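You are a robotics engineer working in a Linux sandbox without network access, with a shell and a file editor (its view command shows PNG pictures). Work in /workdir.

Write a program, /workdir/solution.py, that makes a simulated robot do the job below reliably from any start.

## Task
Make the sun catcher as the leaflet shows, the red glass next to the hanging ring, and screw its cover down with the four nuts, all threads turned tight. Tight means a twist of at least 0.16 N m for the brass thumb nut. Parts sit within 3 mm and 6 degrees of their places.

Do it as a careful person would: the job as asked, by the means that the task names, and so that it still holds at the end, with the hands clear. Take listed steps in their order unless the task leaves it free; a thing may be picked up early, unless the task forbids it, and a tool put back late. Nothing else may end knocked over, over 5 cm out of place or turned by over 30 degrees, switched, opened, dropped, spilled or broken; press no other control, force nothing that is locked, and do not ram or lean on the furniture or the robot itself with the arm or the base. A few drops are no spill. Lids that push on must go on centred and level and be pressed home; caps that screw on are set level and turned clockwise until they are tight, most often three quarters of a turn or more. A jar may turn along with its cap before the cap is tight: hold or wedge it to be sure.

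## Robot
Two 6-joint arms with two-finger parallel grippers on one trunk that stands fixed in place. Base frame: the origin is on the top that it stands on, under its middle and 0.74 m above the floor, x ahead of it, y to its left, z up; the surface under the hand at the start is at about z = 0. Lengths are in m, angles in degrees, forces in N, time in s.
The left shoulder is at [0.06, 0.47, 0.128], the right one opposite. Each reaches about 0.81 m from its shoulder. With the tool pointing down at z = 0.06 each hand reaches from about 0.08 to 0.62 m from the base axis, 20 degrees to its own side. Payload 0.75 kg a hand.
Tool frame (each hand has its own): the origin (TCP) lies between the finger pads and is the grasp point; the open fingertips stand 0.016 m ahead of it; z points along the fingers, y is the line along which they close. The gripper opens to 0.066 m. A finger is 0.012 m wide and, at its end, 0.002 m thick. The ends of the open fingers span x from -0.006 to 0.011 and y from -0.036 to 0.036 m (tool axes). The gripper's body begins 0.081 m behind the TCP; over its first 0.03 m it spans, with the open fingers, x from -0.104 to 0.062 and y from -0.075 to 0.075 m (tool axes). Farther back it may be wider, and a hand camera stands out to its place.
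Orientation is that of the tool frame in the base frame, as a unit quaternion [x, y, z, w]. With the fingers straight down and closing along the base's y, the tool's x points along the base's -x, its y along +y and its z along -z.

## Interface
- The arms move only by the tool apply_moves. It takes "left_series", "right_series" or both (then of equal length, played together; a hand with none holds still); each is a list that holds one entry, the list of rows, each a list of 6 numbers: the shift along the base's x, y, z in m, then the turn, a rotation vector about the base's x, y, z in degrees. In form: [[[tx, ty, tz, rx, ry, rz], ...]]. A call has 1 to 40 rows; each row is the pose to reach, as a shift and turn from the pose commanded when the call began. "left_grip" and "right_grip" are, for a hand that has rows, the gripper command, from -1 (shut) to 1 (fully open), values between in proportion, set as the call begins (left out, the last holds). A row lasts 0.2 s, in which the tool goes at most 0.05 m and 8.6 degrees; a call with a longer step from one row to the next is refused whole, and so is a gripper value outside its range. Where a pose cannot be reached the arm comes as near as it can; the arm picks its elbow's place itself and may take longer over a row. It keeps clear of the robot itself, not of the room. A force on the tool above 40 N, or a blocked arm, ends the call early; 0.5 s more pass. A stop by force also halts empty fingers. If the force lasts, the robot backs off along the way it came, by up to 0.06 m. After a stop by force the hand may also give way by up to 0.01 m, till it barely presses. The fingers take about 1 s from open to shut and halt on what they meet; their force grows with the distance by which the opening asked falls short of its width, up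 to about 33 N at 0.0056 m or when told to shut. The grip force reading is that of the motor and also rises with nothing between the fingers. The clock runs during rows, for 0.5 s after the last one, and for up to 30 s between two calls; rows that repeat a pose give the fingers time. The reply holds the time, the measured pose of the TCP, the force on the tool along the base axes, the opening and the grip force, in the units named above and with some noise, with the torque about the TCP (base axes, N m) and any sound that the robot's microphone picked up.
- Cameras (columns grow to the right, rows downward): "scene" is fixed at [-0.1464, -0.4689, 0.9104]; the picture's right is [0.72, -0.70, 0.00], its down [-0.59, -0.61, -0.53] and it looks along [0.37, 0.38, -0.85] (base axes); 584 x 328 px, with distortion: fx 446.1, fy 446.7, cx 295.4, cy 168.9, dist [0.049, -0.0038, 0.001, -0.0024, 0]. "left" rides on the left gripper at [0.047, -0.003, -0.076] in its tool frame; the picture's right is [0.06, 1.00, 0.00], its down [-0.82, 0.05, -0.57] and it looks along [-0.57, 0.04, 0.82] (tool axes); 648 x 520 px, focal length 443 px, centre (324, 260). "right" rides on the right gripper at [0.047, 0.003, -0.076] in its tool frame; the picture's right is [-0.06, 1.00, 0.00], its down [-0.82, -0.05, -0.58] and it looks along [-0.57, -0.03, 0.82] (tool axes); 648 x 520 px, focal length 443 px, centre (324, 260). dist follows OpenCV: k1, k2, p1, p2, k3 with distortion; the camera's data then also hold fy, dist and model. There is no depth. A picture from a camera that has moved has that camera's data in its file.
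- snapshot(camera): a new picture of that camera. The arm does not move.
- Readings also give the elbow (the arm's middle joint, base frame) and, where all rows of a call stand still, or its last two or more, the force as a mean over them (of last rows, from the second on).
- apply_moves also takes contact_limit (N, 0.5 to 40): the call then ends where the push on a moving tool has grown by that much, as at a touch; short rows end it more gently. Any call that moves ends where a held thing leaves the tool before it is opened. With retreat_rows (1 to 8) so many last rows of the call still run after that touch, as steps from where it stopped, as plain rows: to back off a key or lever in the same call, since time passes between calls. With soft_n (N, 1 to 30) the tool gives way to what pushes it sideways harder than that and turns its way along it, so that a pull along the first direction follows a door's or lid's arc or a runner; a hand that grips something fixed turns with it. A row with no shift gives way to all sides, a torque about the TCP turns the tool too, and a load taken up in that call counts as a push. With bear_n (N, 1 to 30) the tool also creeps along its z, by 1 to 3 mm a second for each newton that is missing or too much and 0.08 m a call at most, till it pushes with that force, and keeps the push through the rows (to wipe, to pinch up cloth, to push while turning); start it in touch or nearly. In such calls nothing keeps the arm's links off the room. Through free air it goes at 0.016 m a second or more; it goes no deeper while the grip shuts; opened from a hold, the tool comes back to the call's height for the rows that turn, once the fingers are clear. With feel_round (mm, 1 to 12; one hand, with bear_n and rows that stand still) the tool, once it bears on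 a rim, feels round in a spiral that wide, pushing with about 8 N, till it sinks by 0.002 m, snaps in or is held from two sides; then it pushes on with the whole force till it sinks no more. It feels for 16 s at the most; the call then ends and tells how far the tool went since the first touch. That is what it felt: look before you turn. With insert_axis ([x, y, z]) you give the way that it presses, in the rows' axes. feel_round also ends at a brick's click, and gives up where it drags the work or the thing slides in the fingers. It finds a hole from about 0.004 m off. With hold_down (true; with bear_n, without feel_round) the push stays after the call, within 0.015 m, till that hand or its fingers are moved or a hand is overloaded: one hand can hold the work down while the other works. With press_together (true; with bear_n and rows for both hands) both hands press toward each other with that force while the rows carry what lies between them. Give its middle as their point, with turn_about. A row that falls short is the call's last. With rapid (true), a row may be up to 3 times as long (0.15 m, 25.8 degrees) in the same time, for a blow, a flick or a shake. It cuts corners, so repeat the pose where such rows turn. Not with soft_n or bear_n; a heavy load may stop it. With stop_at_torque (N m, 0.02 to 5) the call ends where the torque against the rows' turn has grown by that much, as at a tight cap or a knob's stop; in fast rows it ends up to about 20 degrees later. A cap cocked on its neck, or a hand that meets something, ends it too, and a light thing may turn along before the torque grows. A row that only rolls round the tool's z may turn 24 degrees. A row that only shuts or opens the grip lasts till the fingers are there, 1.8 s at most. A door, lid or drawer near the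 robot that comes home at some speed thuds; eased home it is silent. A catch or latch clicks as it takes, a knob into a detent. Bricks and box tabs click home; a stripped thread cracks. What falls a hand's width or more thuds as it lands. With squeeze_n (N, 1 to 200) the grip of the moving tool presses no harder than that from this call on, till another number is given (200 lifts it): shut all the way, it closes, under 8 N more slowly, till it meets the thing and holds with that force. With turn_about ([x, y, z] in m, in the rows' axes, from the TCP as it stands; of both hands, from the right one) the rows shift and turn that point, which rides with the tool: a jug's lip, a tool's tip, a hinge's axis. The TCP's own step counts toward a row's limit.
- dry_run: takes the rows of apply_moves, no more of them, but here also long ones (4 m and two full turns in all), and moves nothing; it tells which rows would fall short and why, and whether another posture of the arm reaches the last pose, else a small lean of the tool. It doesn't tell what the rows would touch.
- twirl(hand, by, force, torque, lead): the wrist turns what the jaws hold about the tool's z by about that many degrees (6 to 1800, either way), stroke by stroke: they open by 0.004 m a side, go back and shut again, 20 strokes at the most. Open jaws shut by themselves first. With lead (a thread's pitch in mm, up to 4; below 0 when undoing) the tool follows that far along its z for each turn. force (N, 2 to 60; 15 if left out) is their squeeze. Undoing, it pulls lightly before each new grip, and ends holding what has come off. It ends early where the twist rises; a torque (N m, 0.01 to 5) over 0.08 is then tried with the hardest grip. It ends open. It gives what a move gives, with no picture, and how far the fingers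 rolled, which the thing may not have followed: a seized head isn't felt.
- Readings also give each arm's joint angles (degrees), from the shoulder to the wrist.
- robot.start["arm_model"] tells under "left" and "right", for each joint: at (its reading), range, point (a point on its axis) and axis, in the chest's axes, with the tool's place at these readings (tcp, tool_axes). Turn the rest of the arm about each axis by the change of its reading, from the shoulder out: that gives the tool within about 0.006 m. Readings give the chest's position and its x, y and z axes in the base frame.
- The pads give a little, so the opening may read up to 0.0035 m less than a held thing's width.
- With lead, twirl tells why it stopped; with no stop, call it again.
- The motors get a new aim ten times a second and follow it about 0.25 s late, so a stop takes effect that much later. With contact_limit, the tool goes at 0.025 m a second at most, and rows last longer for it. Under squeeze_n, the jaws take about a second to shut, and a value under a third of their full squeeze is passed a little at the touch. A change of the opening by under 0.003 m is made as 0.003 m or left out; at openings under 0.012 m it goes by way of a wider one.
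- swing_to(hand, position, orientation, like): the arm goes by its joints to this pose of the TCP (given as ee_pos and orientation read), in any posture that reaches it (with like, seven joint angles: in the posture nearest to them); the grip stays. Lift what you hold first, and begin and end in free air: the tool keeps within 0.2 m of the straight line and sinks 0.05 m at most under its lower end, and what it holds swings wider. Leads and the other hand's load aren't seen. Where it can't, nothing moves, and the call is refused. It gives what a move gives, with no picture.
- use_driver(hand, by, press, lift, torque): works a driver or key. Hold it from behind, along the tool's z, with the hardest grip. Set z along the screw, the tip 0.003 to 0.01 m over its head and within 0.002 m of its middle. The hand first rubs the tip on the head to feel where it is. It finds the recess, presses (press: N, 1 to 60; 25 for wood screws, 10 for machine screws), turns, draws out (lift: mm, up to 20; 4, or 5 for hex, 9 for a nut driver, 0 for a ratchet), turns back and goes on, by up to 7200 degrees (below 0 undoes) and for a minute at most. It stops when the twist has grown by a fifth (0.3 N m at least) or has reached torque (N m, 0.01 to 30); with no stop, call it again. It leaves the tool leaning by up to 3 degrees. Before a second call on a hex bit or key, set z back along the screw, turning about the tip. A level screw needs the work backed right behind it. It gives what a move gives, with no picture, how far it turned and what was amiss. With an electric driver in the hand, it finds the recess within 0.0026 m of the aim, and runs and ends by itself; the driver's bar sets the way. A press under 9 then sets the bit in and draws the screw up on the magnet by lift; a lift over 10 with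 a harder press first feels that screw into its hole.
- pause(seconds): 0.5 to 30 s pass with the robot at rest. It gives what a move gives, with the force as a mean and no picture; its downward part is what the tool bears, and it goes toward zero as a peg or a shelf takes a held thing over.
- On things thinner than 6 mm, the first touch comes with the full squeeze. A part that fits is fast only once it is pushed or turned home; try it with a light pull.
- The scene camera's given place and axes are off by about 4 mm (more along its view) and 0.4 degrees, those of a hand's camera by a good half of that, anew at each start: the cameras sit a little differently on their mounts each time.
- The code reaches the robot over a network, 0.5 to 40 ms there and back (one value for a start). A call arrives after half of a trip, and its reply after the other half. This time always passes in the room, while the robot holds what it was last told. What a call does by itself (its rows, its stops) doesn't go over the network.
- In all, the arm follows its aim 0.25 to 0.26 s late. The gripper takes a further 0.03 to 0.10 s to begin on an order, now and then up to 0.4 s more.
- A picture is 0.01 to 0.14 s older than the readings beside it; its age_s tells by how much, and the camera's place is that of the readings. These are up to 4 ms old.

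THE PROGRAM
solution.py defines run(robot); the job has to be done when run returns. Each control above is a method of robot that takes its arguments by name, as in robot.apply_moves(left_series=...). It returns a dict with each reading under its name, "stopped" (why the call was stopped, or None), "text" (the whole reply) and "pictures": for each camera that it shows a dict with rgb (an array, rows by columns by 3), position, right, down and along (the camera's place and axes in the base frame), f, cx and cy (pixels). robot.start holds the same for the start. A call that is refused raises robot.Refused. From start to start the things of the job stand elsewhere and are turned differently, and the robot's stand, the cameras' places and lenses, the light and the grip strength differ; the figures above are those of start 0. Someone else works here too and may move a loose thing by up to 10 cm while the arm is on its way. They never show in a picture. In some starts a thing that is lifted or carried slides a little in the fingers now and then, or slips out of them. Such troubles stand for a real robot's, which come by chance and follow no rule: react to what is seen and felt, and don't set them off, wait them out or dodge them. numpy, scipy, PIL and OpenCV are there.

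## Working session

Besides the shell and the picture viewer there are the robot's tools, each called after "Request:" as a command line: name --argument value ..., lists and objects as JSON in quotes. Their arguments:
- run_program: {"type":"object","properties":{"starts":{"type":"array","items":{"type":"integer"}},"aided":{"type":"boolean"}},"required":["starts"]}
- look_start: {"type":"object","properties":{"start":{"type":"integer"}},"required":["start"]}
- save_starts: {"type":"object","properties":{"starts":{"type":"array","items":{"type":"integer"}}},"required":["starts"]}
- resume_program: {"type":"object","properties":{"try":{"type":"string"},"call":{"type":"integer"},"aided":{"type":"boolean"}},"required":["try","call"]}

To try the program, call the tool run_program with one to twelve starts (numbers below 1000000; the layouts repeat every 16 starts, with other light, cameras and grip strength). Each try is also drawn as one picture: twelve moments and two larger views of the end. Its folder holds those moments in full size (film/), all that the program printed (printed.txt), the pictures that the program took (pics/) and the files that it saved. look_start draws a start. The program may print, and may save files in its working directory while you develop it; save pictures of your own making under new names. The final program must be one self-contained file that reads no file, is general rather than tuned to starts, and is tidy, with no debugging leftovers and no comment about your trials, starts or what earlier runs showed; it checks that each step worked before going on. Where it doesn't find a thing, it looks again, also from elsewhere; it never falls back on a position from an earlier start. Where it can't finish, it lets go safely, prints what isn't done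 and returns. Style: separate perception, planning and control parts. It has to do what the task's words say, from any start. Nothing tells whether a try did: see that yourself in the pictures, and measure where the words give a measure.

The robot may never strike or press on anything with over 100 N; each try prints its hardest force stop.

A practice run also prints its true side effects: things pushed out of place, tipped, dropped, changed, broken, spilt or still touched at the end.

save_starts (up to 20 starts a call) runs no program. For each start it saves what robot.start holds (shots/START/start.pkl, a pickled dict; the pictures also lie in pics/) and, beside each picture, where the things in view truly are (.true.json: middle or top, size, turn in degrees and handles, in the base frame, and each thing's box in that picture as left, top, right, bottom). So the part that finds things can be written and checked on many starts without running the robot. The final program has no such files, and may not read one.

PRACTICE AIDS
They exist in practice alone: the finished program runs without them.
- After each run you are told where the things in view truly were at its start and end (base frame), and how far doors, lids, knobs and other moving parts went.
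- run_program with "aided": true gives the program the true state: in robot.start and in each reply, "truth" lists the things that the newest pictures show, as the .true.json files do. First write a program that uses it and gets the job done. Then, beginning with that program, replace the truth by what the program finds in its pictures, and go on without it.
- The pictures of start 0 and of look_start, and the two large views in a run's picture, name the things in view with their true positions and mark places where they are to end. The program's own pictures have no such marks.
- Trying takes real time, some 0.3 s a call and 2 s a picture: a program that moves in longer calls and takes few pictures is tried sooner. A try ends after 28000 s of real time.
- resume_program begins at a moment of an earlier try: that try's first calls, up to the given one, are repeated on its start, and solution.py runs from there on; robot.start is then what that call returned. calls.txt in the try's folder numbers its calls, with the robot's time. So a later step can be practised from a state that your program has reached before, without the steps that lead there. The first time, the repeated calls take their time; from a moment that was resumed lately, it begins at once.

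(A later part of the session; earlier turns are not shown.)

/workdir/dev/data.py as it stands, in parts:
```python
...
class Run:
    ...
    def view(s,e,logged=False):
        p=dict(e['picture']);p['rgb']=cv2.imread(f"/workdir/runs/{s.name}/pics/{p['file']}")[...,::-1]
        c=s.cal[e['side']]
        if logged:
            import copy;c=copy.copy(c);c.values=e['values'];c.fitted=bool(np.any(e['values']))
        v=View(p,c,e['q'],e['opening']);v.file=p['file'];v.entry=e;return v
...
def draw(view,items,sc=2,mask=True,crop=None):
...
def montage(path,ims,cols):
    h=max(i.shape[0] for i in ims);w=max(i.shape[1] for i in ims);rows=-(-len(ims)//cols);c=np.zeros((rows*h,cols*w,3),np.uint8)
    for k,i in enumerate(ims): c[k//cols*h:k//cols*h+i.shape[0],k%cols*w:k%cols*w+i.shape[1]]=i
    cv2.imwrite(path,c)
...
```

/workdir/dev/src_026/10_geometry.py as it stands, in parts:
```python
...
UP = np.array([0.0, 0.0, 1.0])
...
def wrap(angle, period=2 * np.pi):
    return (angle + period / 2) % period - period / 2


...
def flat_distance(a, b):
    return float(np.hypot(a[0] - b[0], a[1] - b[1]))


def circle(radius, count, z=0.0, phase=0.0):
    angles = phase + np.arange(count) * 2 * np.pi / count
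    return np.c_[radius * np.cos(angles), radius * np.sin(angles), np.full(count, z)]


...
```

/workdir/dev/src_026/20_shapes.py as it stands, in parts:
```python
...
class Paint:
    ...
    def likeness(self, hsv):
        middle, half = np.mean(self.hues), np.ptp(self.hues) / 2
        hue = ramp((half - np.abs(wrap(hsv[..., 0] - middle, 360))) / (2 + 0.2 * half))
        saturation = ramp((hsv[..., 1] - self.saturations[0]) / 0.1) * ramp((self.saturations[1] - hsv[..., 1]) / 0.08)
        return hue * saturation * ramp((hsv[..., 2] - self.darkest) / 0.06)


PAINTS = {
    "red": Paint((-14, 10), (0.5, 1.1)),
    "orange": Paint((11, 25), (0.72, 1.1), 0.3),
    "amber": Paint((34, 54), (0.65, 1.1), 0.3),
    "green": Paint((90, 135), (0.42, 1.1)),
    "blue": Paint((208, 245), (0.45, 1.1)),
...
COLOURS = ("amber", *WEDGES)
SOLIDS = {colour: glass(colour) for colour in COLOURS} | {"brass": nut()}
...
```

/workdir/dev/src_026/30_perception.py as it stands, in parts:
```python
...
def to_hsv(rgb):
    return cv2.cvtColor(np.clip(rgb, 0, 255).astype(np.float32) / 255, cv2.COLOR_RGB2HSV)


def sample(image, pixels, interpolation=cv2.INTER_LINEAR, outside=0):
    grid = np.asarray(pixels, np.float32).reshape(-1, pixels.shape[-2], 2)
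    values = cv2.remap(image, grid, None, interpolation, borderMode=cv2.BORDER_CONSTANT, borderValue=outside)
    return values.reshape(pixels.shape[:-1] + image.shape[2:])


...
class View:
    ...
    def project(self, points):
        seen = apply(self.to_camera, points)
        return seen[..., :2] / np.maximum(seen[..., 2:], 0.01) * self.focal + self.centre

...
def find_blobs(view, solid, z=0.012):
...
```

Request:
run_program --starts '[30,31,32,33,34,35,36,37,38,39,42,43]' --aided true

```text
start 30: the program ran to its end; ended at 1535 s after 1045 calls; force stops 0; side effects: none; picture: runs/026_start30/film.png
truly, at the start (base frame, m): round pocket frame middle [0.262, 0.011, 0.02], turned -94.0 degrees; amber glass sun middle [0.292, -0.347, 0.017], turned -87.0 degrees; orange glass wedge middle [0.281, -0.161, 0.017], turned -11.0 degrees; red glass wedge middle [0.419, -0.325, 0.015], turned 59.0 degrees; red glass wedge middle [0.114, -0.167, 0.009], turned 143.0 degrees; orange glass wedge middle [0.369, -0.25, 0.017], turned -2.0 degrees; green glass wedge middle [0.2, -0.137, 0.015], turned 157.0 degrees; blue glass wedge middle [0.298, -0.286, 0.017], turned -53.0 degrees; blue glass wedge middle [0.201, -0.32, 0.017], turned 5.0 degrees; green glass wedge middle [0.392, -0.141, 0.016], turned 33.0 degrees; fretted cover middle [0.33, 0.248, 0.023], turned -85.0 degrees; brass thumb nut middle [0.067, 0.333, 0.007], turned 47.0 degrees; brass thumb nut middle [0.192, 0.263, 0.015], turned -85.0 degrees; brass thumb nut middle [0.071, 0.195, 0.007], turned 48.0 degrees; brass thumb nut middle [0.202, 0.156, 0.015], turned -85.0 degrees; fretwork board middle [0.302, 0.246, 0.01], turned -85.0 degrees
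truly, at the end (base frame, m): round pocket frame middle [0.253, 0.013, 0.02], turned -105.0 degrees; amber glass sun middle [0.243, 0.016, 0.012], turned -128.0 degrees; orange glass wedge middle [0.274, 0.057, 0.012], turned 52.0 degrees; red glass wedge middle [0.283, -0.015, 0.012], turned -38.0 degrees; red glass wedge middle [0.294, 0.023, 0.012], turned 7.0 degrees; orange glass wedge middle [0.249, -0.035, 0.012], turned -83.0 degrees; green glass wedge middle [0.237, 0.067, 0.012], turned 97.0 degrees; blue glass wedge middle [0.202, 0.049, 0.012], turned 142.0 degrees; blue glass wedge middle [0.192, 0.009, 0.012], turned -173.0 degrees; green glass wedge middle [0.212, -0.025, 0.012], turned -128.0 degrees; fretted cover middle [0.243, 0.017, 0.024], turned -105.0 degrees; brass thumb nut middle [0.284, -0.056, 0.033], turned 32.0 degrees; brass thumb nut middle [0.171, -0.025, 0.034], turned -142.0 degrees; brass thumb nut middle [0.202, 0.088, 0.034], turned 6.0 degrees; brass thumb nut middle [0.315, 0.057, 0.033], turned 68.0 degrees; fretwork board middle [0.302, 0.247, 0.01], turned -85.0 degrees
The sun catcher is assembled and its nuts are tight.

start 31: the program ran to its end; ended at 1496 s after 1031 calls; force stops 0; side effects: none; picture: runs/026_start31/film.png
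truly, at the start (base frame, m): round pocket frame middle [0.314, 0.005, 0.02], turned -90.0 degrees; amber glass sun middle [0.381, -0.32, 0.017], turned 90.0 degrees; orange glass wedge middle [0.475, -0.297, 0.012], turned 102.0 degrees; red glass wedge middle [0.288, -0.136, 0.017], turned 109.0 degrees; red glass wedge middle [0.238, -0.212, 0.017], turned -14.0 degrees; orange glass wedge middle [0.413, -0.242, 0.017], turned 1.0 degrees; green glass wedge middle [0.135, -0.112, 0.009], turned 59.0 degrees; blue glass wedge middle [0.329, -0.246, 0.017], turned 171.0 degrees; blue glass wedge middle [0.145, -0.313, 0.009], turned 44.0 degrees; green glass wedge middle [0.448, -0.169, 0.017], turned -80.0 degrees; fretted cover middle [0.382, 0.235, 0.023], turned -98.0 degrees; brass thumb nut middle [0.158, 0.374, 0.007], turned -105.0 degrees; brass thumb nut middle [0.163, 0.215, 0.007], turned -42.0 degrees; brass thumb nut middle [0.127, 0.154, 0.007], turned -120.0 degrees; fretwork board middle [0.354, 0.239, 0.01], turned -98.0 degrees; slab glass board middle [0.329, -0.246, 0.004], turned -87.0 degrees
truly, at the end (base frame, m): round pocket frame middle [0.307, 0.006, 0.02], turned -99.0 degrees; amber glass sun middle [0.297, 0.008, 0.012], turned 58.0 degrees; orange glass wedge middle [0.308, -0.043, 0.012], turned -77.0 degrees; red glass wedge middle [0.347, 0.019, 0.012], turned 14.0 degrees; red glass wedge middle [0.34, -0.019, 0.012], turned -32.0 degrees; orange glass wedge middle [0.323, 0.052, 0.012], turned 58.0 degrees; green glass wedge middle [0.284, 0.057, 0.012], turned 103.0 degrees; blue glass wedge middle [0.252, 0.034, 0.012], turned 148.0 degrees; blue glass wedge middle [0.246, -0.005, 0.012], turned -167.0 degrees; green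 glass wedge middle [0.269, -0.036, 0.012], turned -122.0 degrees; fretted cover middle [0.296, 0.007, 0.024], turned -99.0 degrees; brass thumb nut middle [0.345, -0.06, 0.033], turned 62.0 degrees; brass thumb nut middle [0.248, 0.075, 0.034], turned -76.0 degrees; brass thumb nut middle [0.229, -0.041, 0.033], turned -130.0 degrees; brass thumb nut middle [0.364, 0.056, 0.033], turned -115.0 degrees; slab glass board middle [0.329, -0.246, 0.004], turned -87.0 degrees
The sun catcher is assembled and its nuts are tight.

start 32: the program ran to its end; ended at 1603 s after 1090 calls; force stops 0; side effects: none; picture: runs/026_start32/film.png
truly, at the start (base frame, m): round pocket frame middle [0.208, 0.014, 0.02], turned 0.0 degrees; amber glass sun middle [0.285, -0.32, 0.017], turned -80.0 degrees; orange glass wedge middle [0.294, -0.152, 0.017], turned -37.0 degrees; red glass wedge middle [0.348, -0.32, 0.017], turned -79.0 degrees; red glass wedge middle [0.099, -0.236, 0.009], turned -82.0 degrees; orange glass wedge middle [0.416, -0.26, 0.016], turned -84.0 degrees; green glass wedge middle [0.106, -0.162, 0.009], turned 64.0 degrees; blue glass wedge middle [0.305, -0.243, 0.017], turned -180.0 degrees; blue glass wedge middle [0.152, -0.369, 0.012], turned 136.0 degrees; green glass wedge middle [0.42, -0.32, 0.015], turned -68.0 degrees; fretted cover middle [0.313, 0.26, 0.023], turned -90.0 degrees; brass thumb nut middle [0.154, 0.375, 0.008], turned -124.0 degrees; brass thumb nut middle [0.079, 0.28, 0.007], turned 77.0 degrees; brass thumb nut middle [0.029, 0.188, 0.007], turned -143.0 degrees; brass thumb nut middle [0.177, 0.179, 0.015], turned -90.0 degrees; sun catcher leaflet middle [0.567, 0.021, 0.133], turned -89.0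 degrees
truly, at the end (base frame, m): round pocket frame middle [0.199, 0.033, 0.02], turned -9.0 degrees; amber glass sun middle [0.198, 0.022, 0.012], turned 14.0 degrees; orange glass wedge middle [0.154, 0.049, 0.012], turned 150.0 degrees; red glass wedge middle [0.225, 0.067, 0.012], turned 59.0 degrees; red glass wedge middle [0.185, 0.073, 0.012], turned 104.0 degrees; orange glass wedge middle [0.248, 0.035, 0.012], turned 14.0 degrees; green glass wedge middle [0.148, 0.01, 0.012], turned -166.0 degrees; blue glass wedge middle [0.171, -0.022, 0.012], turned -120.0 degrees; blue glass wedge middle [0.21, -0.027, 0.012], turned -76.0 degrees; green glass wedge middle [0.242, -0.004, 0.012], turned -31.0 degrees; fretted cover middle [0.198, 0.022, 0.024], turned -99.0 degrees; brass thumb nut middle [0.265, 0.072, 0.033], turned -53.0 degrees; brass thumb nut middle [0.247, -0.044, 0.033], turned -50.0 degrees; brass thumb nut middle [0.131, -0.026, 0.033], turned -123.0 degrees; brass thumb nut middle [0.149, 0.09, 0.033], turned -164.0 degrees; fretwork board middle [0.284, 0.262, 0.01], turned -90.0 degrees
put the sun: the right arm was stopped: stopped in row 5 (right hand): the held thing left the tool; the commanded pose is now the measured one
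put the sun: the right arm was stopped: stopped in row 5 (right hand): the held thing left the tool; the commanded pose is now the measured one
tighten the nut on stud 2: the right hand finds no way there
tighten the nut on stud 2: the right hand finds no way there
tighten the nut on stud 2: the right hand finds no way there
tighten the nut on stud 2: the right hand finds no way there
tighten the nut on stud 2: the right hand finds no way there
tighten the nut on stud 2: the right hand finds no way there
tighten the nut on stud 2: the right hand finds no way there
Giving up at this step: tighten the nut on stud 2
Not done: the nut on stud 2 is not tight

start 33: the program ran to its end; ended at 1521 s after 1075 calls; force stops 0; side effects: none; picture: runs/026_start33/film.png
truly, at the start (base frame, m): round pocket frame middle [0.355, 0.02, 0.02], turned 95.0 degrees; amber glass sun middle [0.337, -0.334, 0.017], turned -83.0 degrees; orange glass wedge middle [0.346, -0.163, 0.017], turned -34.0 degrees; red glass wedge middle [0.416, -0.359, 0.017], turned 152.0 degrees; red glass wedge middle [0.233, -0.233, 0.017], turned -114.0 degrees; orange glass wedge middle [0.45, -0.279, 0.017], turned 40.0 degrees; green glass wedge middle [0.148, -0.137, 0.009], turned 110.0 degrees; blue glass wedge middle [0.303, -0.255, 0.017], turned 75.0 degrees; blue glass wedge middle [0.11, -0.353, 0.009], turned 15.0 degrees; green glass wedge middle [0.428, -0.198, 0.017], turned -17.0 degrees; fretted cover middle [0.375, 0.262, 0.023], turned -86.0 degrees; brass thumb nut middle [0.08, 0.295, 0.007], turned 163.0 degrees; brass thumb nut middle [0.182, 0.273, 0.007], turned -105.0 degrees; brass thumb nut middle [0.241, 0.226, 0.015], turned -86.0 degrees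; brass thumb nut middle [0.245, 0.172, 0.015], turned -86.0 degrees; slab glass board middle [0.341, -0.264, 0.004], turned -93.0 degrees
truly, at the end (base frame, m): round pocket frame middle [0.34, 0.025, 0.02], turned 80.0 degrees; amber glass sun middle [0.35, 0.022, 0.012], turned -123.0 degrees; orange glass wedge middle [0.323, -0.021, 0.012], turned -123.0 degrees; red glass wedge middle [0.307, 0.05, 0.012], turned 147.0 degrees; red glass wedge middle [0.3, 0.011, 0.012], turned -168.0 degrees; orange glass wedge middle [0.339, 0.073, 0.012], turned 102.0 degrees; green glass wedge middle [0.378, 0.066, 0.012], turned 57.0 degrees; blue glass wedge middle [0.394, -0.005, 0.012], turned -33.0 degrees; blue glass wedge middle [0.401, 0.033, 0.012], turned 12.0 degrees; green glass wedge middle [0.361, -0.028, 0.012], turned -78.0 degrees; fretted cover middle [0.35, 0.023, 0.024], turned -100.0 degrees; brass thumb nut middle [0.303, 0.091, 0.034], turned -60.0 degrees; brass thumb nut middle [0.397, -0.046, 0.033], turned -33.0 degrees; brass thumb nut middle [0.419, 0.07, 0.033], turned -157.0 degrees; brass thumb nut middle [0.282, -0.024, 0.033], turned 133.0 degrees; slab glass board middle [0.341, -0.264, 0.004], turned -93.0 degrees
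put the red glass in pocket 1: the right arm was stopped: stopped in row 5 (right hand): the held thing left the tool; the commanded pose is now the measured one
The sun catcher is assembled and its nuts are tight.

start 34: the program ran to its end; ended at 1508 s after 1041 calls; force stops 0; side effects: none; picture: runs/026_start34/film.png
truly, at the start (base frame, m): round pocket frame middle [0.299, 0.025, 0.02], turned -101.0 degrees; amber glass sun middle [0.302, -0.354, 0.016], turned 31.0 degrees; orange glass wedge middle [0.332, -0.164, 0.017], turned 169.0 degrees; red glass wedge middle [0.423, -0.295, 0.017], turned -152.0 degrees; red glass wedge middle [0.018, -0.186, 0.009], turned 116.0 degrees; orange glass wedge middle [0.39, -0.21, 0.017], turned -155.0 degrees; green glass wedge middle [0.201, -0.135, 0.014], turned 3.0 degrees; blue glass wedge middle [0.345, -0.271, 0.017], turned 89.0 degrees; blue glass wedge middle [0.101, -0.339, 0.009], turned -61.0 degrees; green glass wedge middle [0.428, -0.137, 0.014], turned 57.0 degrees; fretted cover middle [0.366, 0.268, 0.023], turned -91.0 degrees; brass thumb nut middle [0.191, 0.332, 0.007], turned -149.0 degrees; brass thumb nut middle [0.131, 0.31, 0.007], turned -18.0 degrees; brass thumb nut middle [0.23, 0.244, 0.015], turned -91.0 degrees; brass thumb nut middle [0.088, 0.225, 0.007], turned 130.0 degrees; slab glass board middle [0.325, -0.247, 0.004], turned -95.0 degrees
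truly, at the end (base frame, m): round pocket frame middle [0.297, 0.041, 0.02], turned -109.0 degrees; amber glass sun middle [0.287, 0.045, 0.012], turned 3.0 degrees; orange glass wedge middle [0.321, 0.084, 0.012], turned 48.0 degrees; red glass wedge middle [0.326, 0.01, 0.012], turned -41.0 degrees; red glass wedge middle [0.339, 0.048, 0.012], turned 3.0 degrees; orange glass wedge middle [0.29, -0.007, 0.012], turned -87.0 degrees; green glass wedge middle [0.253, 0.007, 0.012], turned -132.0 degrees; blue glass wedge middle [0.249, 0.079, 0.012], turned 138.0 degrees; blue glass wedge middle [0.235, 0.042, 0.012], turned -177.0 degrees; green glass wedge middle [0.284, 0.096, 0.012], turned 94.0 degrees; fretted cover middle [0.287, 0.045, 0.024], turned -110.0 degrees; brass thumb nut middle [0.251, 0.12, 0.034], turned 160.0 degrees; brass thumb nut middle [0.324, -0.03, 0.033], turned 173.0 degrees; brass thumb nut middle [0.362, 0.081, 0.033], turned -111.0 degrees; brass thumb nut middle [0.213, 0.009, 0.033], turned -161.0 degrees; fretwork board middle [0.338, 0.269, 0.01], turned -91.0 degrees
The sun catcher is assembled and its nuts are tight.

start 35: the program ran to its end; ended at 2023 s after 1374 calls; force stops 0; side effects: none; picture: runs/026_start35/film.png
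truly, at the start (base frame, m): round pocket frame middle [0.296, 0.014, 0.02], turned 75.0 degrees; amber glass sun middle [0.287, -0.37, 0.014], turned -134.0 degrees; orange glass wedge middle [0.426, -0.274, 0.013], turned 9.0 degrees; red glass wedge middle [0.395, -0.369, 0.013], turned 158.0 degrees; red glass wedge middle [-0.001, -0.159, 0.009], turned 107.0 degrees; orange glass wedge middle [0.369, -0.25, 0.017], turned -2.0 degrees; green glass wedge middle [0.101, -0.17, 0.009], turned 150.0 degrees; blue glass wedge middle [0.307, -0.237, 0.017], turned 13.0 degrees; blue glass wedge middle [0.158, -0.342, 0.017], turned -152.0 degrees; green glass wedge middle [0.424, -0.171, 0.013], turned -104.0 degrees; fretted cover middle [0.313, 0.26, 0.023], turned -90.0 degrees; brass thumb nut middle [0.031, 0.214, 0.007], turned -60.0 degrees; brass thumb nut middle [0.026, 0.167, 0.007], turned 148.0 degrees; slab glass board middle [0.285, -0.25, 0.004], turned -90.0 degrees; fretwork board middle [0.285, 0.26, 0.01], turned -90.0 degrees; sun catcher leaflet middle [0.565, -0.025, 0.133], turned -88.0 degrees
truly, at the end (base frame, m): round pocket frame middle [0.295, 0.035, 0.02], turned 60.0 degrees; amber glass sun middle [0.304, 0.029, 0.012], turned 172.0 degrees; orange glass wedge middle [0.262, -0.001, 0.012], turned -143.0 degrees; red glass wedge middle [0.272, 0.071, 0.012], turned 127.0 degrees; red glass wedge middle [0.252, 0.037, 0.012], turned 172.0 degrees; orange glass wedge middle [0.311, 0.08, 0.012], turned 82.0 degrees; green glass wedge middle [0.296, -0.022, 0.012], turned -98.0 degrees; blue glass wedge middle [0.355, 0.022, 0.012], turned -8.0 degrees; blue glass wedge middle [0.334, -0.012, 0.012], turned -53.0 degrees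; green glass wedge middle [0.345, 0.06, 0.012], turned 37.0 degrees; fretted cover middle [0.304, 0.029, 0.024], turned 150.0 degrees; brass thumb nut middle [0.283, 0.11, 0.033], turned -40.0 degrees; brass thumb nut middle [0.384, 0.05, 0.034], turned 0.0 degrees; brass thumb nut middle [0.325, -0.051, 0.033], turned -142.0 degrees; brass thumb nut middle [0.224, 0.009, 0.033], turned 167.0 degrees; fretwork board middle [0.285, 0.26, 0.01], turned -90.0 degrees
put the blue glass in pocket 4: the part is not seen in the fingers as it should be
put the cover: the frame is no longer where it was
put the cover: the frame is no longer where it was
put the cover: the frame is no longer where it was
The sun catcher is assembled and its nuts are tight.

start 36: the program ran to its end; ended at 978 s after 848 calls; force stops 0; side effects: none; picture: runs/026_start36/film.png
truly, at the start (base frame, m): round pocket frame middle [0.341, 0.007, 0.02], turned -95.0 degrees; amber glass sun middle [0.294, -0.276, 0.017], turned -87.0 degrees; orange glass wedge middle [0.381, -0.146, 0.017], turned 138.0 degrees; red glass wedge middle [0.414, -0.234, 0.017], turned 3.0 degrees; red glass wedge middle [0.036, -0.169, 0.009], turned 93.0 degrees; orange glass wedge middle [0.479, -0.238, 0.016], turned -89.0 degrees; green glass wedge middle [0.201, -0.153, 0.012], turned -30.0 degrees; blue glass wedge middle [0.427, -0.314, 0.017], turned -35.0 degrees; blue glass wedge middle [0.272, -0.34, 0.017], turned -6.0 degrees; green glass wedge middle [0.461, -0.16, 0.017], turned 150.0 degrees; fretted cover middle [0.377, 0.289, 0.023], turned -94.0 degrees; brass thumb nut middle [0.191, 0.329, 0.007], turned 155.0 degrees; brass thumb nut middle [0.058, 0.275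, 0.007], turned -47.0 degrees; brass thumb nut middle [0.088, 0.228, 0.007], turned -21.0 degrees; brass thumb nut middle [0.107, 0.164, 0.007], turned 71.0 degrees; slab glass board middle [0.349, -0.242, 0.004], turned -89.0 degrees
truly, at the end (base frame, m): round pocket frame middle [0.341, 0.007, 0.02], turned -95.0 degrees; amber glass sun middle [0.294, -0.276, 0.017], turned -87.0 degrees; orange glass wedge middle [0.381, -0.146, 0.017], turned 138.0 degrees; red glass wedge middle [0.414, -0.234, 0.017], turned 3.0 degrees; red glass wedge middle [0.036, -0.169, 0.009], turned 93.0 degrees; orange glass wedge middle [0.479, -0.238, 0.016], turned -89.0 degrees; green glass wedge middle [0.201, -0.153, 0.012], turned -30.0 degrees; blue glass wedge middle [0.427, -0.314, 0.017], turned -35.0 degrees; blue glass wedge middle [0.272, -0.34, 0.017], turned -6.0 degrees; green glass wedge middle [0.461, -0.16, 0.017], turned 150.0 degrees; fretted cover middle [0.377, 0.289, 0.023], turned -94.0 degrees; brass thumb nut middle [0.191, 0.329, 0.007], turned 155.0 degrees; brass thumb nut middle [0.058, 0.275, 0.007], turned -47.0 degrees; brass thumb nut middle [0.088, 0.228, 0.007], turned -21.0 degrees; brass thumb nut middle [0.107, 0.164, 0.007], turned 71.0 degrees; fretwork board middle [0.349, 0.291, 0.01], turned -94.0 degrees
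put the sun: no such part is to be seen
put the sun: no such part is to be seen
put the sun: no such part is to be seen
put the sun: no such part is to be seen
put the sun: no such part is to be seen
put the sun: no such part is to be seen
put the sun: no such part is to be seen
Giving up at this step: put the sun
Not done: the sun is not in place; the red glass in pocket 1 is not in place; the red glass in pocket 8 is not in place; the orange glass in pocket 2 is not in place; the orange glass in pocket 7 is not in place; the blue glass in pocket 4 is not in place; the blue glass in pocket 5 is not in place; the green glass in pocket 3 is not in place; the green glass in pocket 6 is not in place; the cover is not in place; the nut on stud 1 is not in place; the nut on stud 3 is not in place; the nut on stud 2 is not in place; the nut on stud 4 is not in place

start 37: the program ran to its end; ended at 1520 s after 1019 calls; force stops 0; side effects: none; picture: runs/026_start37/film.png
truly, at the start (base frame, m): round pocket frame middle [0.279, 0.011, 0.02], turned -95.0 degrees; amber glass sun middle [0.33, -0.359, 0.016], turned -102.0 degrees; orange glass wedge middle [0.3, -0.138, 0.015], turned -77.0 degrees; red glass wedge middle [0.417, -0.272, 0.017], turned 10.0 degrees; red glass wedge middle [0.165, -0.169, 0.009], turned -36.0 degrees; orange glass wedge middle [0.478, -0.288, 0.012], turned 89.0 degrees; green glass wedge middle [0.149, -0.242, 0.009], turned -174.0 degrees; blue glass wedge middle [0.338, -0.258, 0.017], turned 112.0 degrees; blue glass wedge middle [0.102, -0.331, 0.009], turned 177.0 degrees; green glass wedge middle [0.479, -0.171, 0.012], turned -105.0 degrees; fretted cover middle [0.377, 0.263, 0.023], turned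 -94.0 degrees; brass thumb nut middle [0.06, 0.26, 0.007], turned -23.0 degrees; brass thumb nut middle [0.161, 0.22, 0.007], turned -142.0 degrees; brass thumb nut middle [0.157, 0.151, 0.007], turned 118.0 degrees; slab glass board middle [0.335, -0.25, 0.004], turned -90.0 degrees; fretwork board middle [0.349, 0.265, 0.01], turned -94.0 degrees
truly, at the end (base frame, m): round pocket frame middle [0.274, 0.048, 0.02], turned -99.0 degrees; amber glass sun middle [0.264, 0.05, 0.012], turned -122.0 degrees; orange glass wedge middle [0.291, 0.094, 0.012], turned 58.0 degrees; red glass wedge middle [0.308, 0.023, 0.012], turned -32.0 degrees; red glass wedge middle [0.314, 0.062, 0.012], turned 13.0 degrees; orange glass wedge middle [0.275, -0.001, 0.012], turned -77.0 degrees; green glass wedge middle [0.236, 0.006, 0.012], turned -122.0 degrees; blue glass wedge middle [0.213, 0.037, 0.012], turned -167.0 degrees; blue glass wedge middle [0.22, 0.077, 0.012], turned 149.0 degrees; green glass wedge middle [0.252, 0.1, 0.012], turned 104.0 degrees; fretted cover middle [0.263, 0.05, 0.024], turned -99.0 degrees; brass thumb nut middle [0.215, 0.117, 0.034], turned 83.0 degrees; brass thumb nut middle [0.312, -0.018, 0.033], turned -138.0 degrees; brass thumb nut middle [0.196, 0.001, 0.033], turned 149.0 degrees; brass thumb nut middle [0.331, 0.098, 0.033], turned -5.0 degrees; fretwork board middle [0.347, 0.266, 0.01], turned -95.0 degrees
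put the blue glass in pocket 4: the part is no longer where it was
The sun catcher is assembled and its nuts are tight.

start 38: the program ran to its end; ended at 1450 s after 983 calls; force stops 0; side effects: none; picture: runs/026_start38/film.png
truly, at the start (base frame, m): round pocket frame middle [0.332, -0.031, 0.02], turned -85.0 degrees; amber glass sun middle [0.335, -0.37, 0.017], turned -80.0 degrees; orange glass wedge middle [0.322, -0.178, 0.013], turned -144.0 degrees; red glass wedge middle [0.444, -0.392, 0.017], turned 135.0 degrees; red glass wedge middle [0.063, -0.232, 0.009], turned -143.0 degrees; orange glass wedge middle [0.419, -0.3, 0.017], turned -2.0 degrees; green glass wedge middle [0.229, -0.21, 0.017], turned -179.0 degrees; blue glass wedge middle [0.335, -0.3, 0.017], turned 168.0 degrees; blue glass wedge middle [0.276, -0.325, 0.017], turned -169.0 degrees; green glass wedge middle [0.439, -0.212, 0.017], turned 36.0 degrees; fretted cover middle [0.384, 0.241, 0.023], turned -91.0 degrees; brass thumb nut middle [0.19, 0.294, 0.007], turned -168.0 degrees; brass thumb nut middle [0.231, 0.241, 0.015], turned 162.0 degrees; brass thumb nut middle [0.129, 0.152, 0.007], turned 159.0 degrees; brass thumb nut middle [0.186, 0.153, 0.007], turned 167.0 degrees; fretwork board middle [0.356, 0.241, 0.01], turned -91.0 degrees
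truly, at the end (base frame, m): round pocket frame middle [0.323, -0.034, 0.02], turned -88.0 degrees; amber glass sun middle [0.313, -0.035, 0.012], turned -111.0 degrees; orange glass wedge middle [0.331, 0.014, 0.012], turned 70.0 degrees; red glass wedge middle [0.361, -0.053, 0.012], turned -20.0 degrees; red glass wedge middle [0.36, -0.013, 0.012], turned 24.0 degrees; orange glass wedge middle [0.334, -0.082, 0.012], turned -66.0 degrees; green glass wedge middle [0.291, 0.013, 0.012], turned 115.0 degrees; blue glass wedge middle [0.264, -0.016, 0.012], turned 159.0 degrees; blue glass wedge middle [0.266, -0.056, 0.012], turned -156.0 degrees; green glass wedge middle [0.295, -0.083, 0.012], turned -111.0 degrees; fretted cover middle [0.312, -0.034, 0.024], turned -88.0 degrees; brass thumb nut middle [0.373, -0.091, 0.033], turned -69.0 degrees; brass thumb nut middle [0.252, 0.022, 0.034], turned 111.0 degrees; brass thumb nut middle [0.256, -0.095, 0.033], turned 19.0 degrees; brass thumb nut middle [0.369, 0.026, 0.033], turned 152.0 degrees; slab glass board middle [0.335, -0.3, 0.004], turned -90.0 degrees
The sun catcher is assembled and its nuts are tight.

start 39: the program ran to its end; ended at 1884 s after 1297 calls; force stops 0; side effects: none; picture: runs/026_start39/film.png
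truly, at the start (base frame, m): round pocket frame middle [0.306, -0.039, 0.02], turned -169.0 degrees; amber glass sun middle [0.272, -0.397, 0.017], turned 34.0 degrees; orange glass wedge middle [0.356, -0.281, 0.017], turned -88.0 degrees; red glass wedge middle [0.427, -0.288, 0.013], turned -5.0 degrees; red glass wedge middle [0.063, -0.249, 0.009], turned 43.0 degrees; orange glass wedge middle [0.406, -0.414, 0.015], turned -106.0 degrees; green glass wedge middle [0.143, -0.194, 0.013], turned -39.0 degrees; blue glass wedge middle [0.285, -0.3, 0.017], turned 168.0 degrees; blue glass wedge middle [0.203, -0.356, 0.017], turned 172.0 degrees; green glass wedge middle [0.405, -0.218, 0.017], turned -18.0 degrees; fretted cover middle [0.313, 0.21, 0.023], turned -90.0 degrees; brass thumb nut middle [0.052, 0.283, 0.007], turned -65.0 degrees; brass thumb nut middle [0.091, 0.161, 0.007], turned 26.0 degrees; brass thumb nut middle [0.177, 0.129, 0.015], turned -90.0 degrees; slab glass board middle [0.285, -0.3, 0.004], turned -90.0 degrees; fretwork board middle [0.285, 0.21, 0.01], turned -90.0 degrees
truly, at the end (base frame, m): round pocket frame middle [0.29, -0.034, 0.02], turned 176.0 degrees; amber glass sun middle [0.291, -0.024, 0.012], turned 18.0 degrees; orange glass wedge middle [0.337, -0.047, 0.012], turned -26.0 degrees; red glass wedge middle [0.306, -0.073, 0.012], turned -71.0 degrees; red glass wedge middle [0.268, -0.07, 0.012], turned -116.0 degrees; orange glass wedge middle [0.241, -0.041, 0.012], turned -161.0 degrees; green glass wedge middle [0.243, -0.001, 0.012], turned 154.0 degrees; blue glass wedge middle [0.313, 0.023, 0.012], turned 64.0 degrees; blue glass wedge middle [0.273, 0.025, 0.012], turned 108.0 degrees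; green glass wedge middle [0.339, -0.006, 0.012], turned 18.0 degrees; fretted cover middle [0.29, -0.023, 0.024], turned -94.0 degrees; brass thumb nut middle [0.228, -0.078, 0.033], turned 178.0 degrees; brass thumb nut middle [0.353, 0.032, 0.033], turned 59.0 degrees; brass thumb nut middle [0.235, 0.039, 0.034], turned 138.0 degrees; brass thumb nut middle [0.345, -0.085, 0.033], turned 152.0 degrees; slab glass board middle [0.285, -0.3, 0.004], turned -90.0 degrees
put the nut on stud 4: the left arm cannot reach [ 0.25 -0.09  0.06]
The sun catcher is assembled and its nuts are tight.

start 42: the program ran to its end; ended at 1990 s after 1418 calls; force stops 0; side effects: none; picture: runs/026_start42/film.png
truly, at the start (base frame, m): round pocket frame middle [0.342, 0.002, 0.02], turned 167.0 degrees; amber glass sun middle [0.321, -0.356, 0.017], turned 56.0 degrees; orange glass wedge middle [0.337, -0.213, 0.017], turned 94.0 degrees; red glass wedge middle [0.403, -0.325, 0.017], turned -14.0 degrees; red glass wedge middle [0.163, -0.128, 0.009], turned 151.0 degrees; orange glass wedge middle [0.473, -0.284, 0.017], turned -139.0 degrees; green glass wedge middle [0.229, -0.264, 0.017], turned 20.0 degrees; blue glass wedge middle [0.353, -0.275, 0.017], turned 162.0 degrees; blue glass wedge middle [0.193, -0.34, 0.009], turned -91.0 degrees; green glass wedge middle [0.425, -0.202, 0.017], turned -141.0 degrees; fretted cover middle [0.376, 0.254, 0.023], turned -88.0 degrees; brass thumb nut middle [0.233, 0.362, 0.009], turned 142.0 degrees; brass thumb nut middle [0.173, 0.263, 0.007], turned -81.0 degrees; brass thumb nut middle [0.241, 0.222, 0.015], turned -88.0 degrees; brass thumb nut middle [0.173, 0.154, 0.007], turned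 -121.0 degrees; slab glass board middle [0.353, -0.275, 0.004], turned -96.0 degrees
truly, at the end (base frame, m): round pocket frame middle [0.325, 0.021, 0.02], turned 148.0 degrees; amber glass sun middle [0.331, 0.03, 0.012], turned -9.0 degrees; orange glass wedge middle [0.362, -0.012, 0.012], turned -54.0 degrees; red glass wedge middle [0.29, 0.0, 0.012], turned -144.0 degrees; red glass wedge middle [0.323, -0.022, 0.012], turned -99.0 degrees; orange glass wedge middle [0.28, 0.039, 0.012], turned 171.0 degrees; green glass wedge middle [0.382, 0.021, 0.012], turned -9.0 degrees; blue glass wedge middle [0.374, 0.06, 0.012], turned 36.0 degrees; blue glass wedge middle [0.339, 0.081, 0.012], turned 81.0 degrees; green glass wedge middle [0.301, 0.072, 0.012], turned 127.0 degrees; fretted cover middle [0.331, 0.029, 0.024], turned -122.0 degrees; brass thumb nut middle [0.25, 0.011, 0.034], turned 98.0 degrees; brass thumb nut middle [0.312, 0.111, 0.034], turned 7.0 degrees; brass thumb nut middle [0.412, 0.049, 0.033], turned -97.0 degrees; brass thumb nut middle [0.35, -0.051, 0.033], turned 42.0 degrees; slab glass board middle [0.353, -0.275, 0.004], turned -96.0 degrees
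The sun catcher is assembled and its nuts are tight.

start 43: the program ran to its end; ended at 1532 s after 1028 calls; force stops 0; side effects: none; picture: runs/026_start43/film.png
truly, at the start (base frame, m): round pocket frame middle [0.302, 0.007, 0.02], turned -91.0 degrees; amber glass sun middle [0.324, -0.327, 0.017], turned 168.0 degrees; orange glass wedge middle [0.359, -0.18, 0.017], turned -99.0 degrees; red glass wedge middle [0.442, -0.35, 0.017], turned 47.0 degrees; red glass wedge middle [0.194, -0.173, 0.013], turned 180.0 degrees; orange glass wedge middle [0.483, -0.272, 0.012], turned 151.0 degrees; green glass wedge middle [0.112, -0.202, 0.009], turned -76.0 degrees; blue glass wedge middle [0.396, -0.276, 0.017], turned -64.0 degrees; blue glass wedge middle [0.265, -0.309, 0.017], turned -1.0 degrees; green glass wedge middle [0.421, -0.134, 0.014], turned 86.0 degrees; fretted cover middle [0.36, 0.227, 0.023], turned -90.0 degrees; brass thumb nut middle [0.145, 0.375, 0.007], turned -155.0 degrees; brass thumb nut middle [0.134, 0.257, 0.007], turned 10.0 degrees; brass thumb nut middle [0.216, 0.16, 0.015], turned -150.0 degrees; brass thumb nut middle [0.165, 0.14, 0.007], turned -36.0 degrees; sun catcher leaflet middle [0.586, 0.058, 0.133], turned -88.0 degrees
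truly, at the end (base frame, m): round pocket frame middle [0.296, 0.015, 0.02], turned -96.0 degrees; amber glass sun middle [0.285, 0.016, 0.012], turned 152.0 degrees; orange glass wedge middle [0.31, 0.062, 0.012], turned 63.0 degrees; red glass wedge middle [0.33, -0.009, 0.012], turned -28.0 degrees; red glass wedge middle [0.334, 0.031, 0.012], turned 17.0 degrees; orange glass wedge middle [0.3, -0.034, 0.012], turned -73.0 degrees; green glass wedge middle [0.261, -0.029, 0.012], turned -118.0 degrees; blue glass wedge middle [0.24, 0.041, 0.012], turned 152.0 degrees; blue glass wedge middle [0.236, 0.001, 0.012], turned -163.0 degrees; green glass wedge middle [0.271, 0.065, 0.012], turned 108.0 degrees; fretted cover middle [0.285, 0.016, 0.024], turned -95.0 degrees; brass thumb nut middle [0.338, -0.048, 0.033], turned 25.0 degrees; brass thumb nut middle [0.221, -0.037, 0.033], turned -84.0 degrees; brass thumb nut middle [0.233, 0.08, 0.034], turned -85.0 degrees; brass thumb nut middle [0.35, 0.068, 0.033], turned -155.0 degrees; slab glass board middle [0.335, -0.25, 0.004], turned -90.0 degrees
The sun catcher is assembled and its nuts are tight.
```

```bash
cd /workdir; grep -v "dry run" runs/026_start36/trace.txt | awk '$1>=60 && $1<=190' | cut -c1-170 | head -50; cat > dev/sun0.py <<'E'
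import sys;sys.path.insert(0,'/workdir/dev')
from data import *
r=Run('026_start36');p=np.array([.294,-.276,.026]);ims=[]
for e in r.entries[:60]:
    v=r.view(e,True);u=v.project(p)
    if 30<u[0]<618 and 30<u[1]<490 and not v.fingers[int(u[1]),int(u[0])]:
        px=v.project(p+circle(.012,8))[None];print(v.file,sample(v.rgb,px)[0].mean(0).round(),sample(v.hsv,px)[0].mean(0),[(round(b.size,2),round(b.doubt,2)) for b in find_blobs(v,SOLIDS['amber']) if flat_distance(b.position,p)<.06]);ims.append(draw(v,[],1))
montage('/workdir/dev/a.png',ims[:4],2)
E
python dev/sun0.py
```

```text
  84   90.5    locate_leaflet  -> [535 -55 0 y2 t0] 
  84   90.5  = True 
  84   90.5  DONE state 85 [331 10 12 y-5 t0]
  84   90.5  seat_glass amber8
  84   90.5    seek amber8
  84   90.5      examine R amber (298 -280 12)
  90   98.3        find_solid #102 #106 -> fit([302 -279 2 y-0 t21] s0.36 v1.00 n93) 
 138  154.6      examine L amber (298 463 12)
 144  161.8        find_solid #164 #167 -> None 
 144  161.8      examine L amber (361 487 12)
 150  168.2        find_solid #171 #174 -> None 
 150  168.2      examine L amber (420 558 12)
 156  175.0        find_solid #177 #181 -> None 
 156  175.0      examine L amber (419 472 12)
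 162  181.3        find_solid #184 #187 -> None 
 162  181.3      examine L amber (484 445 12)
 168  187.9        find_solid #191 #194 -> None 
 168  187.9      examine L amber (489 528 12)
 174  194.7        find_solid #197 #201 -> None 
 177  198.8      examine L amber (424 500 12)
 183  205.0        find_solid #207 #211 -> None 
048_left.png [255. 223.  73.] [49.66  0.71  1.  ] [(np.float64(0.44), np.float64(1.53))]
052_left.png [254. 213.  84.] [45.24  0.68  0.99] [(np.float64(0.65), np.float64(1.71))]
083_left.png [248. 202.  64.] [44.99  0.74  0.97] [(np.float64(0.84), np.float64(0.46))]
092_right.png [255. 255. 115.] [59.97  0.55  1.  ] [(np.float64(0.24), np.float64(2.13))]
102_right.png [255. 250.  54.] [58.63  0.79  1.  ] [(np.float64(0.41), np.float64(1.37))]
106_right.png [255. 225.   1.] [52.87  1.    1.  ] [(np.float64(0.95), np.float64(0.1))]
109_right.png [255. 255. 116.] [59.98  0.55  1.  ] [(np.float64(0.13), np.float64(2.79))]
113_right.png [255. 254. 129.] [59.92  0.5   1.  ] [(np.float64(0.16), np.float64(2.65))]
116_right.png [255. 255. 190.] [55.69  0.26  1.  ] [(np.float64(0.08), np.float64(3.5))]
120_right.png [255. 255.  99.] [59.99  0.62  1.  ] [(np.float64(0.19), np.float64(2.48))]
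```

View /workdir/dev/a.png

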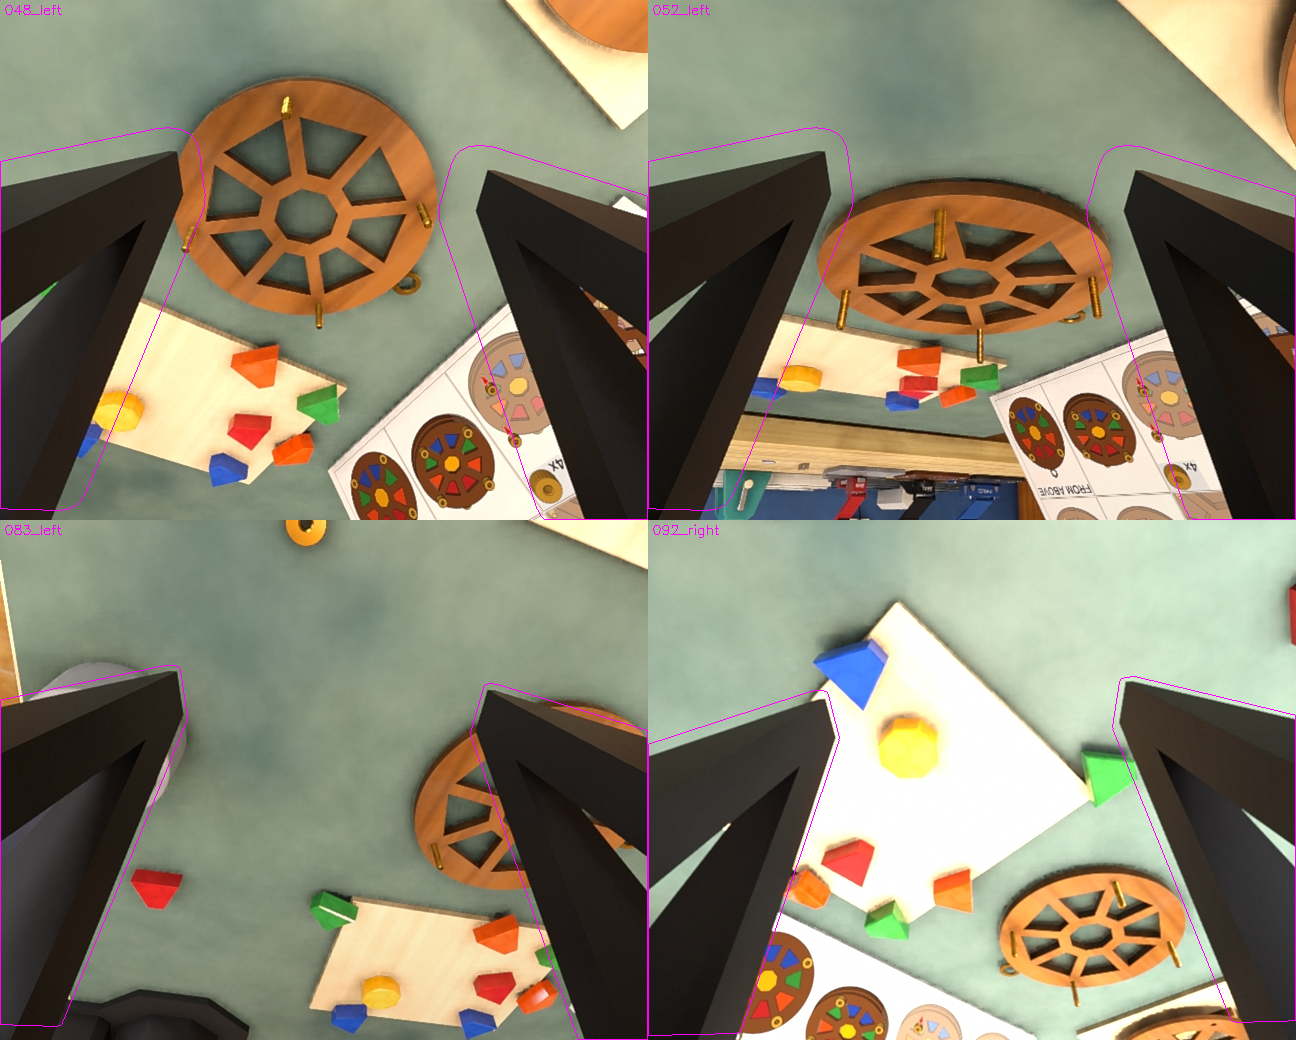

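```bash
cd /workdir && cat > dev/col1.py <<'E'
import sys;sys.path.insert(0,'/workdir/dev')
from data import *
import os
D=[]
for name in sorted(os.listdir('/workdir/runs')):
    if name[:3] not in sys.argv[1:]: continue
    r=Run(name);es=[e for e in r.entries if e['values'].any()]
    for e in es[:60]+es[60::8]:
        v=r.view(e,True)
        for t in e['truth'] or []:
            k=next((k for k in COLOURS if t['name'].startswith(k)),None) or ('brass' if 'nut' in t['name'] else None)
            if k is None or t['tilt']>30: continue
            p=np.array(t['centre'])+UP*(.0065 if k=='brass' else .009)
            if np.linalg.norm(p-v.eye)>.36 or flat_distance(p,(.3,0))<.12 and k!='brass': continue
            px=v.project(p+circle(.007 if k=='brass' else .005,8))[None]
            if sample(cv2.dilate(v.fingers,np.ones((15,15))),px,cv2.INTER_NEAREST,1).any(): continue
            D.append((name,e['side'],k,int(v.file.split('_')[0]),np.median(sample(v.rgb,px)[0],axis=0)))
pickle.dump(D,open('/workdir/dev/colours_%s.pkl'%sys.argv[1],'wb'))
E
python dev/col1.py 025 & python dev/col1.py 026; wait; cat > dev/col2.py <<'E'
import sys;sys.path.insert(0,'/workdir/dev')
from data import *
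D=sum((pickle.load(open(f'/workdir/dev/colours_{n}.pkl','rb')) for n in('025','026')),[])
for k in (*COLOURS,'brass'):
    print('==',k,PAINTS[k])
    for key in sorted({d[:2] for d in D}):
        c=np.array([d[4] for d in D if d[:2]==key and d[2]==k])
        if len(c)<4: continue
        h=to_hsv(c[None])[0];L=PAINTS[k].likeness(h);h[:,0]=wrap(h[:,0]-np.mean(PAINTS[k].hues),360)+np.mean(PAINTS[k].hues)
        if np.mean(L>.5)<.8 or key==('026_start36','right'): print(key[0][9:],key[1][0],len(c),'ok %.2f'%np.mean(L>.5),'rgb',np.median(c,0).round(),'h',np.percentile(h[:,0],[10,50,90]).round(),'s',np.percentile(h[:,1],[10,50,90]),'v',np.percentile(h[:,2],[10,50,90]))
E
python dev/col2.py
```

```text
Traceback (most recent call last):
  File "/workdir/dev/col1.py", line 12, in <module>
    if k is None or t['tilt']>30: continue
                    ~^^^^^^^^
KeyError: 'tilt'
Traceback (most recent call last):
  File "/workdir/dev/col1.py", line 12, in <module>
    if k is None or t['tilt']>30: continue
                    ~^^^^^^^^
KeyError: 'tilt'
Traceback (most recent call last):
  File "/workdir/dev/col2.py", line 3, in <module>
    D=sum((pickle.load(open(f'/workdir/dev/colours_{n}.pkl','rb')) for n in('025','026')),[])
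  File "/workdir/dev/col2.py", line 3, in <genexpr>
    D=sum((pickle.load(open(f'/workdir/dev/colours_{n}.pkl','rb')) for n in('025','026')),[])
                       ~~~~^^^^^^^^^^^^^^^^^^^^^^^^^^^^^^^^^^^^^^
FileNotFoundError: [Errno 2] No such file or directory: '/workdir/dev/colours_025.pkl'
```

```bash
cd /workdir && sed -i "s/t\['tilt'\]>30/t.get('tilt',0)>30/" dev/col1.py; python dev/col1.py 025 & python dev/col1.py 026; wait; python dev/col2.py
```

```text
== amber Paint(hues=(34, 54), saturations=(0.65, 1.1), darkest=0.3, shaded_walls=False)
36 r 13 ok 0.08 rgb [255. 255. 106.] h [57. 60. 60.] s [0.28 0.59 0.96] v [1. 1. 1.]
== red Paint(hues=(-14, 10), saturations=(0.5, 1.1), darkest=0.12, shaded_walls=False)
36 r 9 ok 1.00 rgb [255.  69.  65.] h [1. 1. 1.] s [0.65 0.75 0.75] v [1. 1. 1.]
== orange Paint(hues=(11, 25), saturations=(0.72, 1.1), darkest=0.3, shaded_walls=False)
8 r 18 ok 0.78 rgb [254. 104.  16.] h [18. 20. 23.] s [0.67 0.94 1.  ] v [0.84 1.   1.  ]
36 l 20 ok 0.00 rgb [240. 152.  63.] h [30. 30. 34.] s [0.71 0.75 0.77] v [0.87 0.94 1.  ]
36 r 7 ok 0.00 rgb [255. 167.  65.] h [29. 32. 45.] s [0.18 0.74 0.82] v [1. 1. 1.]
== green Paint(hues=(90, 135), saturations=(0.42, 1.1), darkest=0.12, shaded_walls=False)
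15 l 4 ok 0.75 rgb [ 54. 149.  60.] h [ 63. 121. 124.] s [0.36 0.62 0.64] v [0.25 0.59 0.63]
19 r 12 ok 0.75 rgb [ 78. 155.  76.] h [108. 118. 123.] s [0.37 0.53 0.67] v [0.51 0.61 0.7 ]
21 r 11 ok 0.64 rgb [ 99. 196.  86.] h [ 96. 111. 115.] s [0.31 0.54 0.61] v [0.64 0.77 0.96]
31 l 4 ok 0.75 rgb [ 63. 164.  64.] h [ 50. 115. 121.] s [0.41 0.59 0.63] v [0.26 0.64 0.71]
35 r 11 ok 0.64 rgb [ 92. 154.  80.] h [ 98. 110. 116.] s [0.36 0.48 0.68] v [0.51 0.6  0.74]
36 r 11 ok 0.91 rgb [113. 251. 110.] h [116. 118. 119.] s [0.46 0.57 0.59] v [0.87 0.99 1.  ]
37 r 15 ok 0.67 rgb [ 88. 190.  76.] h [ 96. 111. 116.] s [0.33 0.59 0.63] v [0.56 0.74 0.87]
== blue Paint(hues=(208, 245), saturations=(0.45, 1.1), darkest=0.12, shaded_walls=False)
36 r 10 ok 1.00 rgb [ 74. 134. 255.] h [218. 220. 222.] s [0.69 0.71 0.73] v [1. 1. 1.]
== brass Paint(hues=(29, 56), saturations=(0.55, 1.1), darkest=0.12, shaded_walls=False)
12 l 11 ok 0.64 rgb [118.  64.  14.] h [27. 35. 45.] s [0.78 0.88 0.95] v [0.29 0.46 0.79]
16 r 6 ok 0.67 rgb [145. 101.  32.] h [33. 37. 47.] s [0.42 0.78 0.92] v [0.34 0.57 0.94]
29 l 17 ok 0.76 rgb [102.  60.  16.] h [28. 33. 44.] s [0.59 0.85 0.93] v [0.27 0.4  0.63]
29 r 4 ok 0.25 rgb [120.  93.  64.] h [34. 38. 55.] s [0.23 0.42 0.71] v [0.42 0.47 0.52]
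8 r 4 ok 0.75 rgb [155.  95.  17.] h [30. 33. 40.] s [0.54 0.9  0.94] v [0.31 0.61 0.93]
30 r 9 ok 0.78 rgb [139.  88.  20.] h [32. 34. 41.] s [0.52 0.86 0.94] v [0.29 0.55 0.89]
31 r 6 ok 0.67 rgb [85. 52. 14.] h [30. 32. 34.] s [0.51 0.82 0.91] v [0.25 0.33 0.5 ]
32 r 4 ok 0.75 rgb [130.  89.  25.] h [32. 36. 39.] s [0.54 0.82 0.93] v [0.31 0.51 0.77]
35 r 4 ok 0.50 rgb [132. 104.  55.] h [30. 39. 48.] s [0.4  0.61 0.88] v [0.25 0.52 0.71]
38 r 8 ok 0.75 rgb [67. 40. 11.] h [29. 34. 38.] s [0.48 0.7  0.92] v [0.09 0.26 0.64]
43 l 16 ok 0.50 rgb [86. 82. 44.] h [27. 46. 68.] s [0.32 0.61 0.92] v [0.21 0.35 0.58]
```

Request:
save_starts --starts '[100,101,102,103,104,105,106,107,108,109,110,111,112,113,114,115,116,117,118,119]'

```text
shots/100: start.pkl, pics/000_scene.true.json, pics/000_right.true.json, pics/000_left.true.json
shots/101: start.pkl, pics/000_scene.true.json, pics/000_right.true.json, pics/000_left.true.json
shots/102: start.pkl, pics/000_scene.true.json, pics/000_right.true.json, pics/000_left.true.json
shots/103: start.pkl, pics/000_scene.true.json, pics/000_right.true.json, pics/000_left.true.json
shots/104: start.pkl, pics/000_scene.true.json, pics/000_right.true.json, pics/000_left.true.json
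shots/105: start.pkl, pics/000_scene.true.json, pics/000_right.true.json, pics/000_left.true.json
shots/106: start.pkl, pics/000_scene.true.json, pics/000_right.true.json, pics/000_left.true.json
shots/107: start.pkl, pics/000_scene.true.json, pics/000_right.true.json, pics/000_left.true.json
shots/108: start.pkl, pics/000_scene.true.json, pics/000_right.true.json, pics/000_left.true.json
shots/109: start.pkl, pics/000_scene.true.json, pics/000_right.true.json, pics/000_left.true.json
shots/110: start.pkl, pics/000_scene.true.json, pics/000_right.true.json, pics/000_left.true.json
shots/111: start.pkl, pics/000_scene.true.json, pics/000_right.true.json, pics/000_left.true.json
shots/112: start.pkl, pics/000_scene.true.json, pics/000_right.true.json, pics/000_left.true.json
shots/113: start.pkl, pics/000_scene.true.json, pics/000_right.true.json, pics/000_left.true.json
shots/114: start.pkl, pics/000_scene.true.json, pics/000_right.true.json, pics/000_left.true.json
shots/115: start.pkl, pics/000_scene.true.json, pics/000_right.true.json, pics/000_left.true.json
shots/116: start.pkl, pics/000_scene.true.json, pics/000_right.true.json, pics/000_left.true.json
shots/117: start.pkl, pics/000_scene.true.json, pics/000_right.true.json, pics/000_left.true.json
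shots/118: start.pkl, pics/000_scene.true.json, pics/000_right.true.json, pics/000_left.true.json
shots/119: start.pkl, pics/000_scene.true.json, pics/000_right.true.json, pics/000_left.true.json
```

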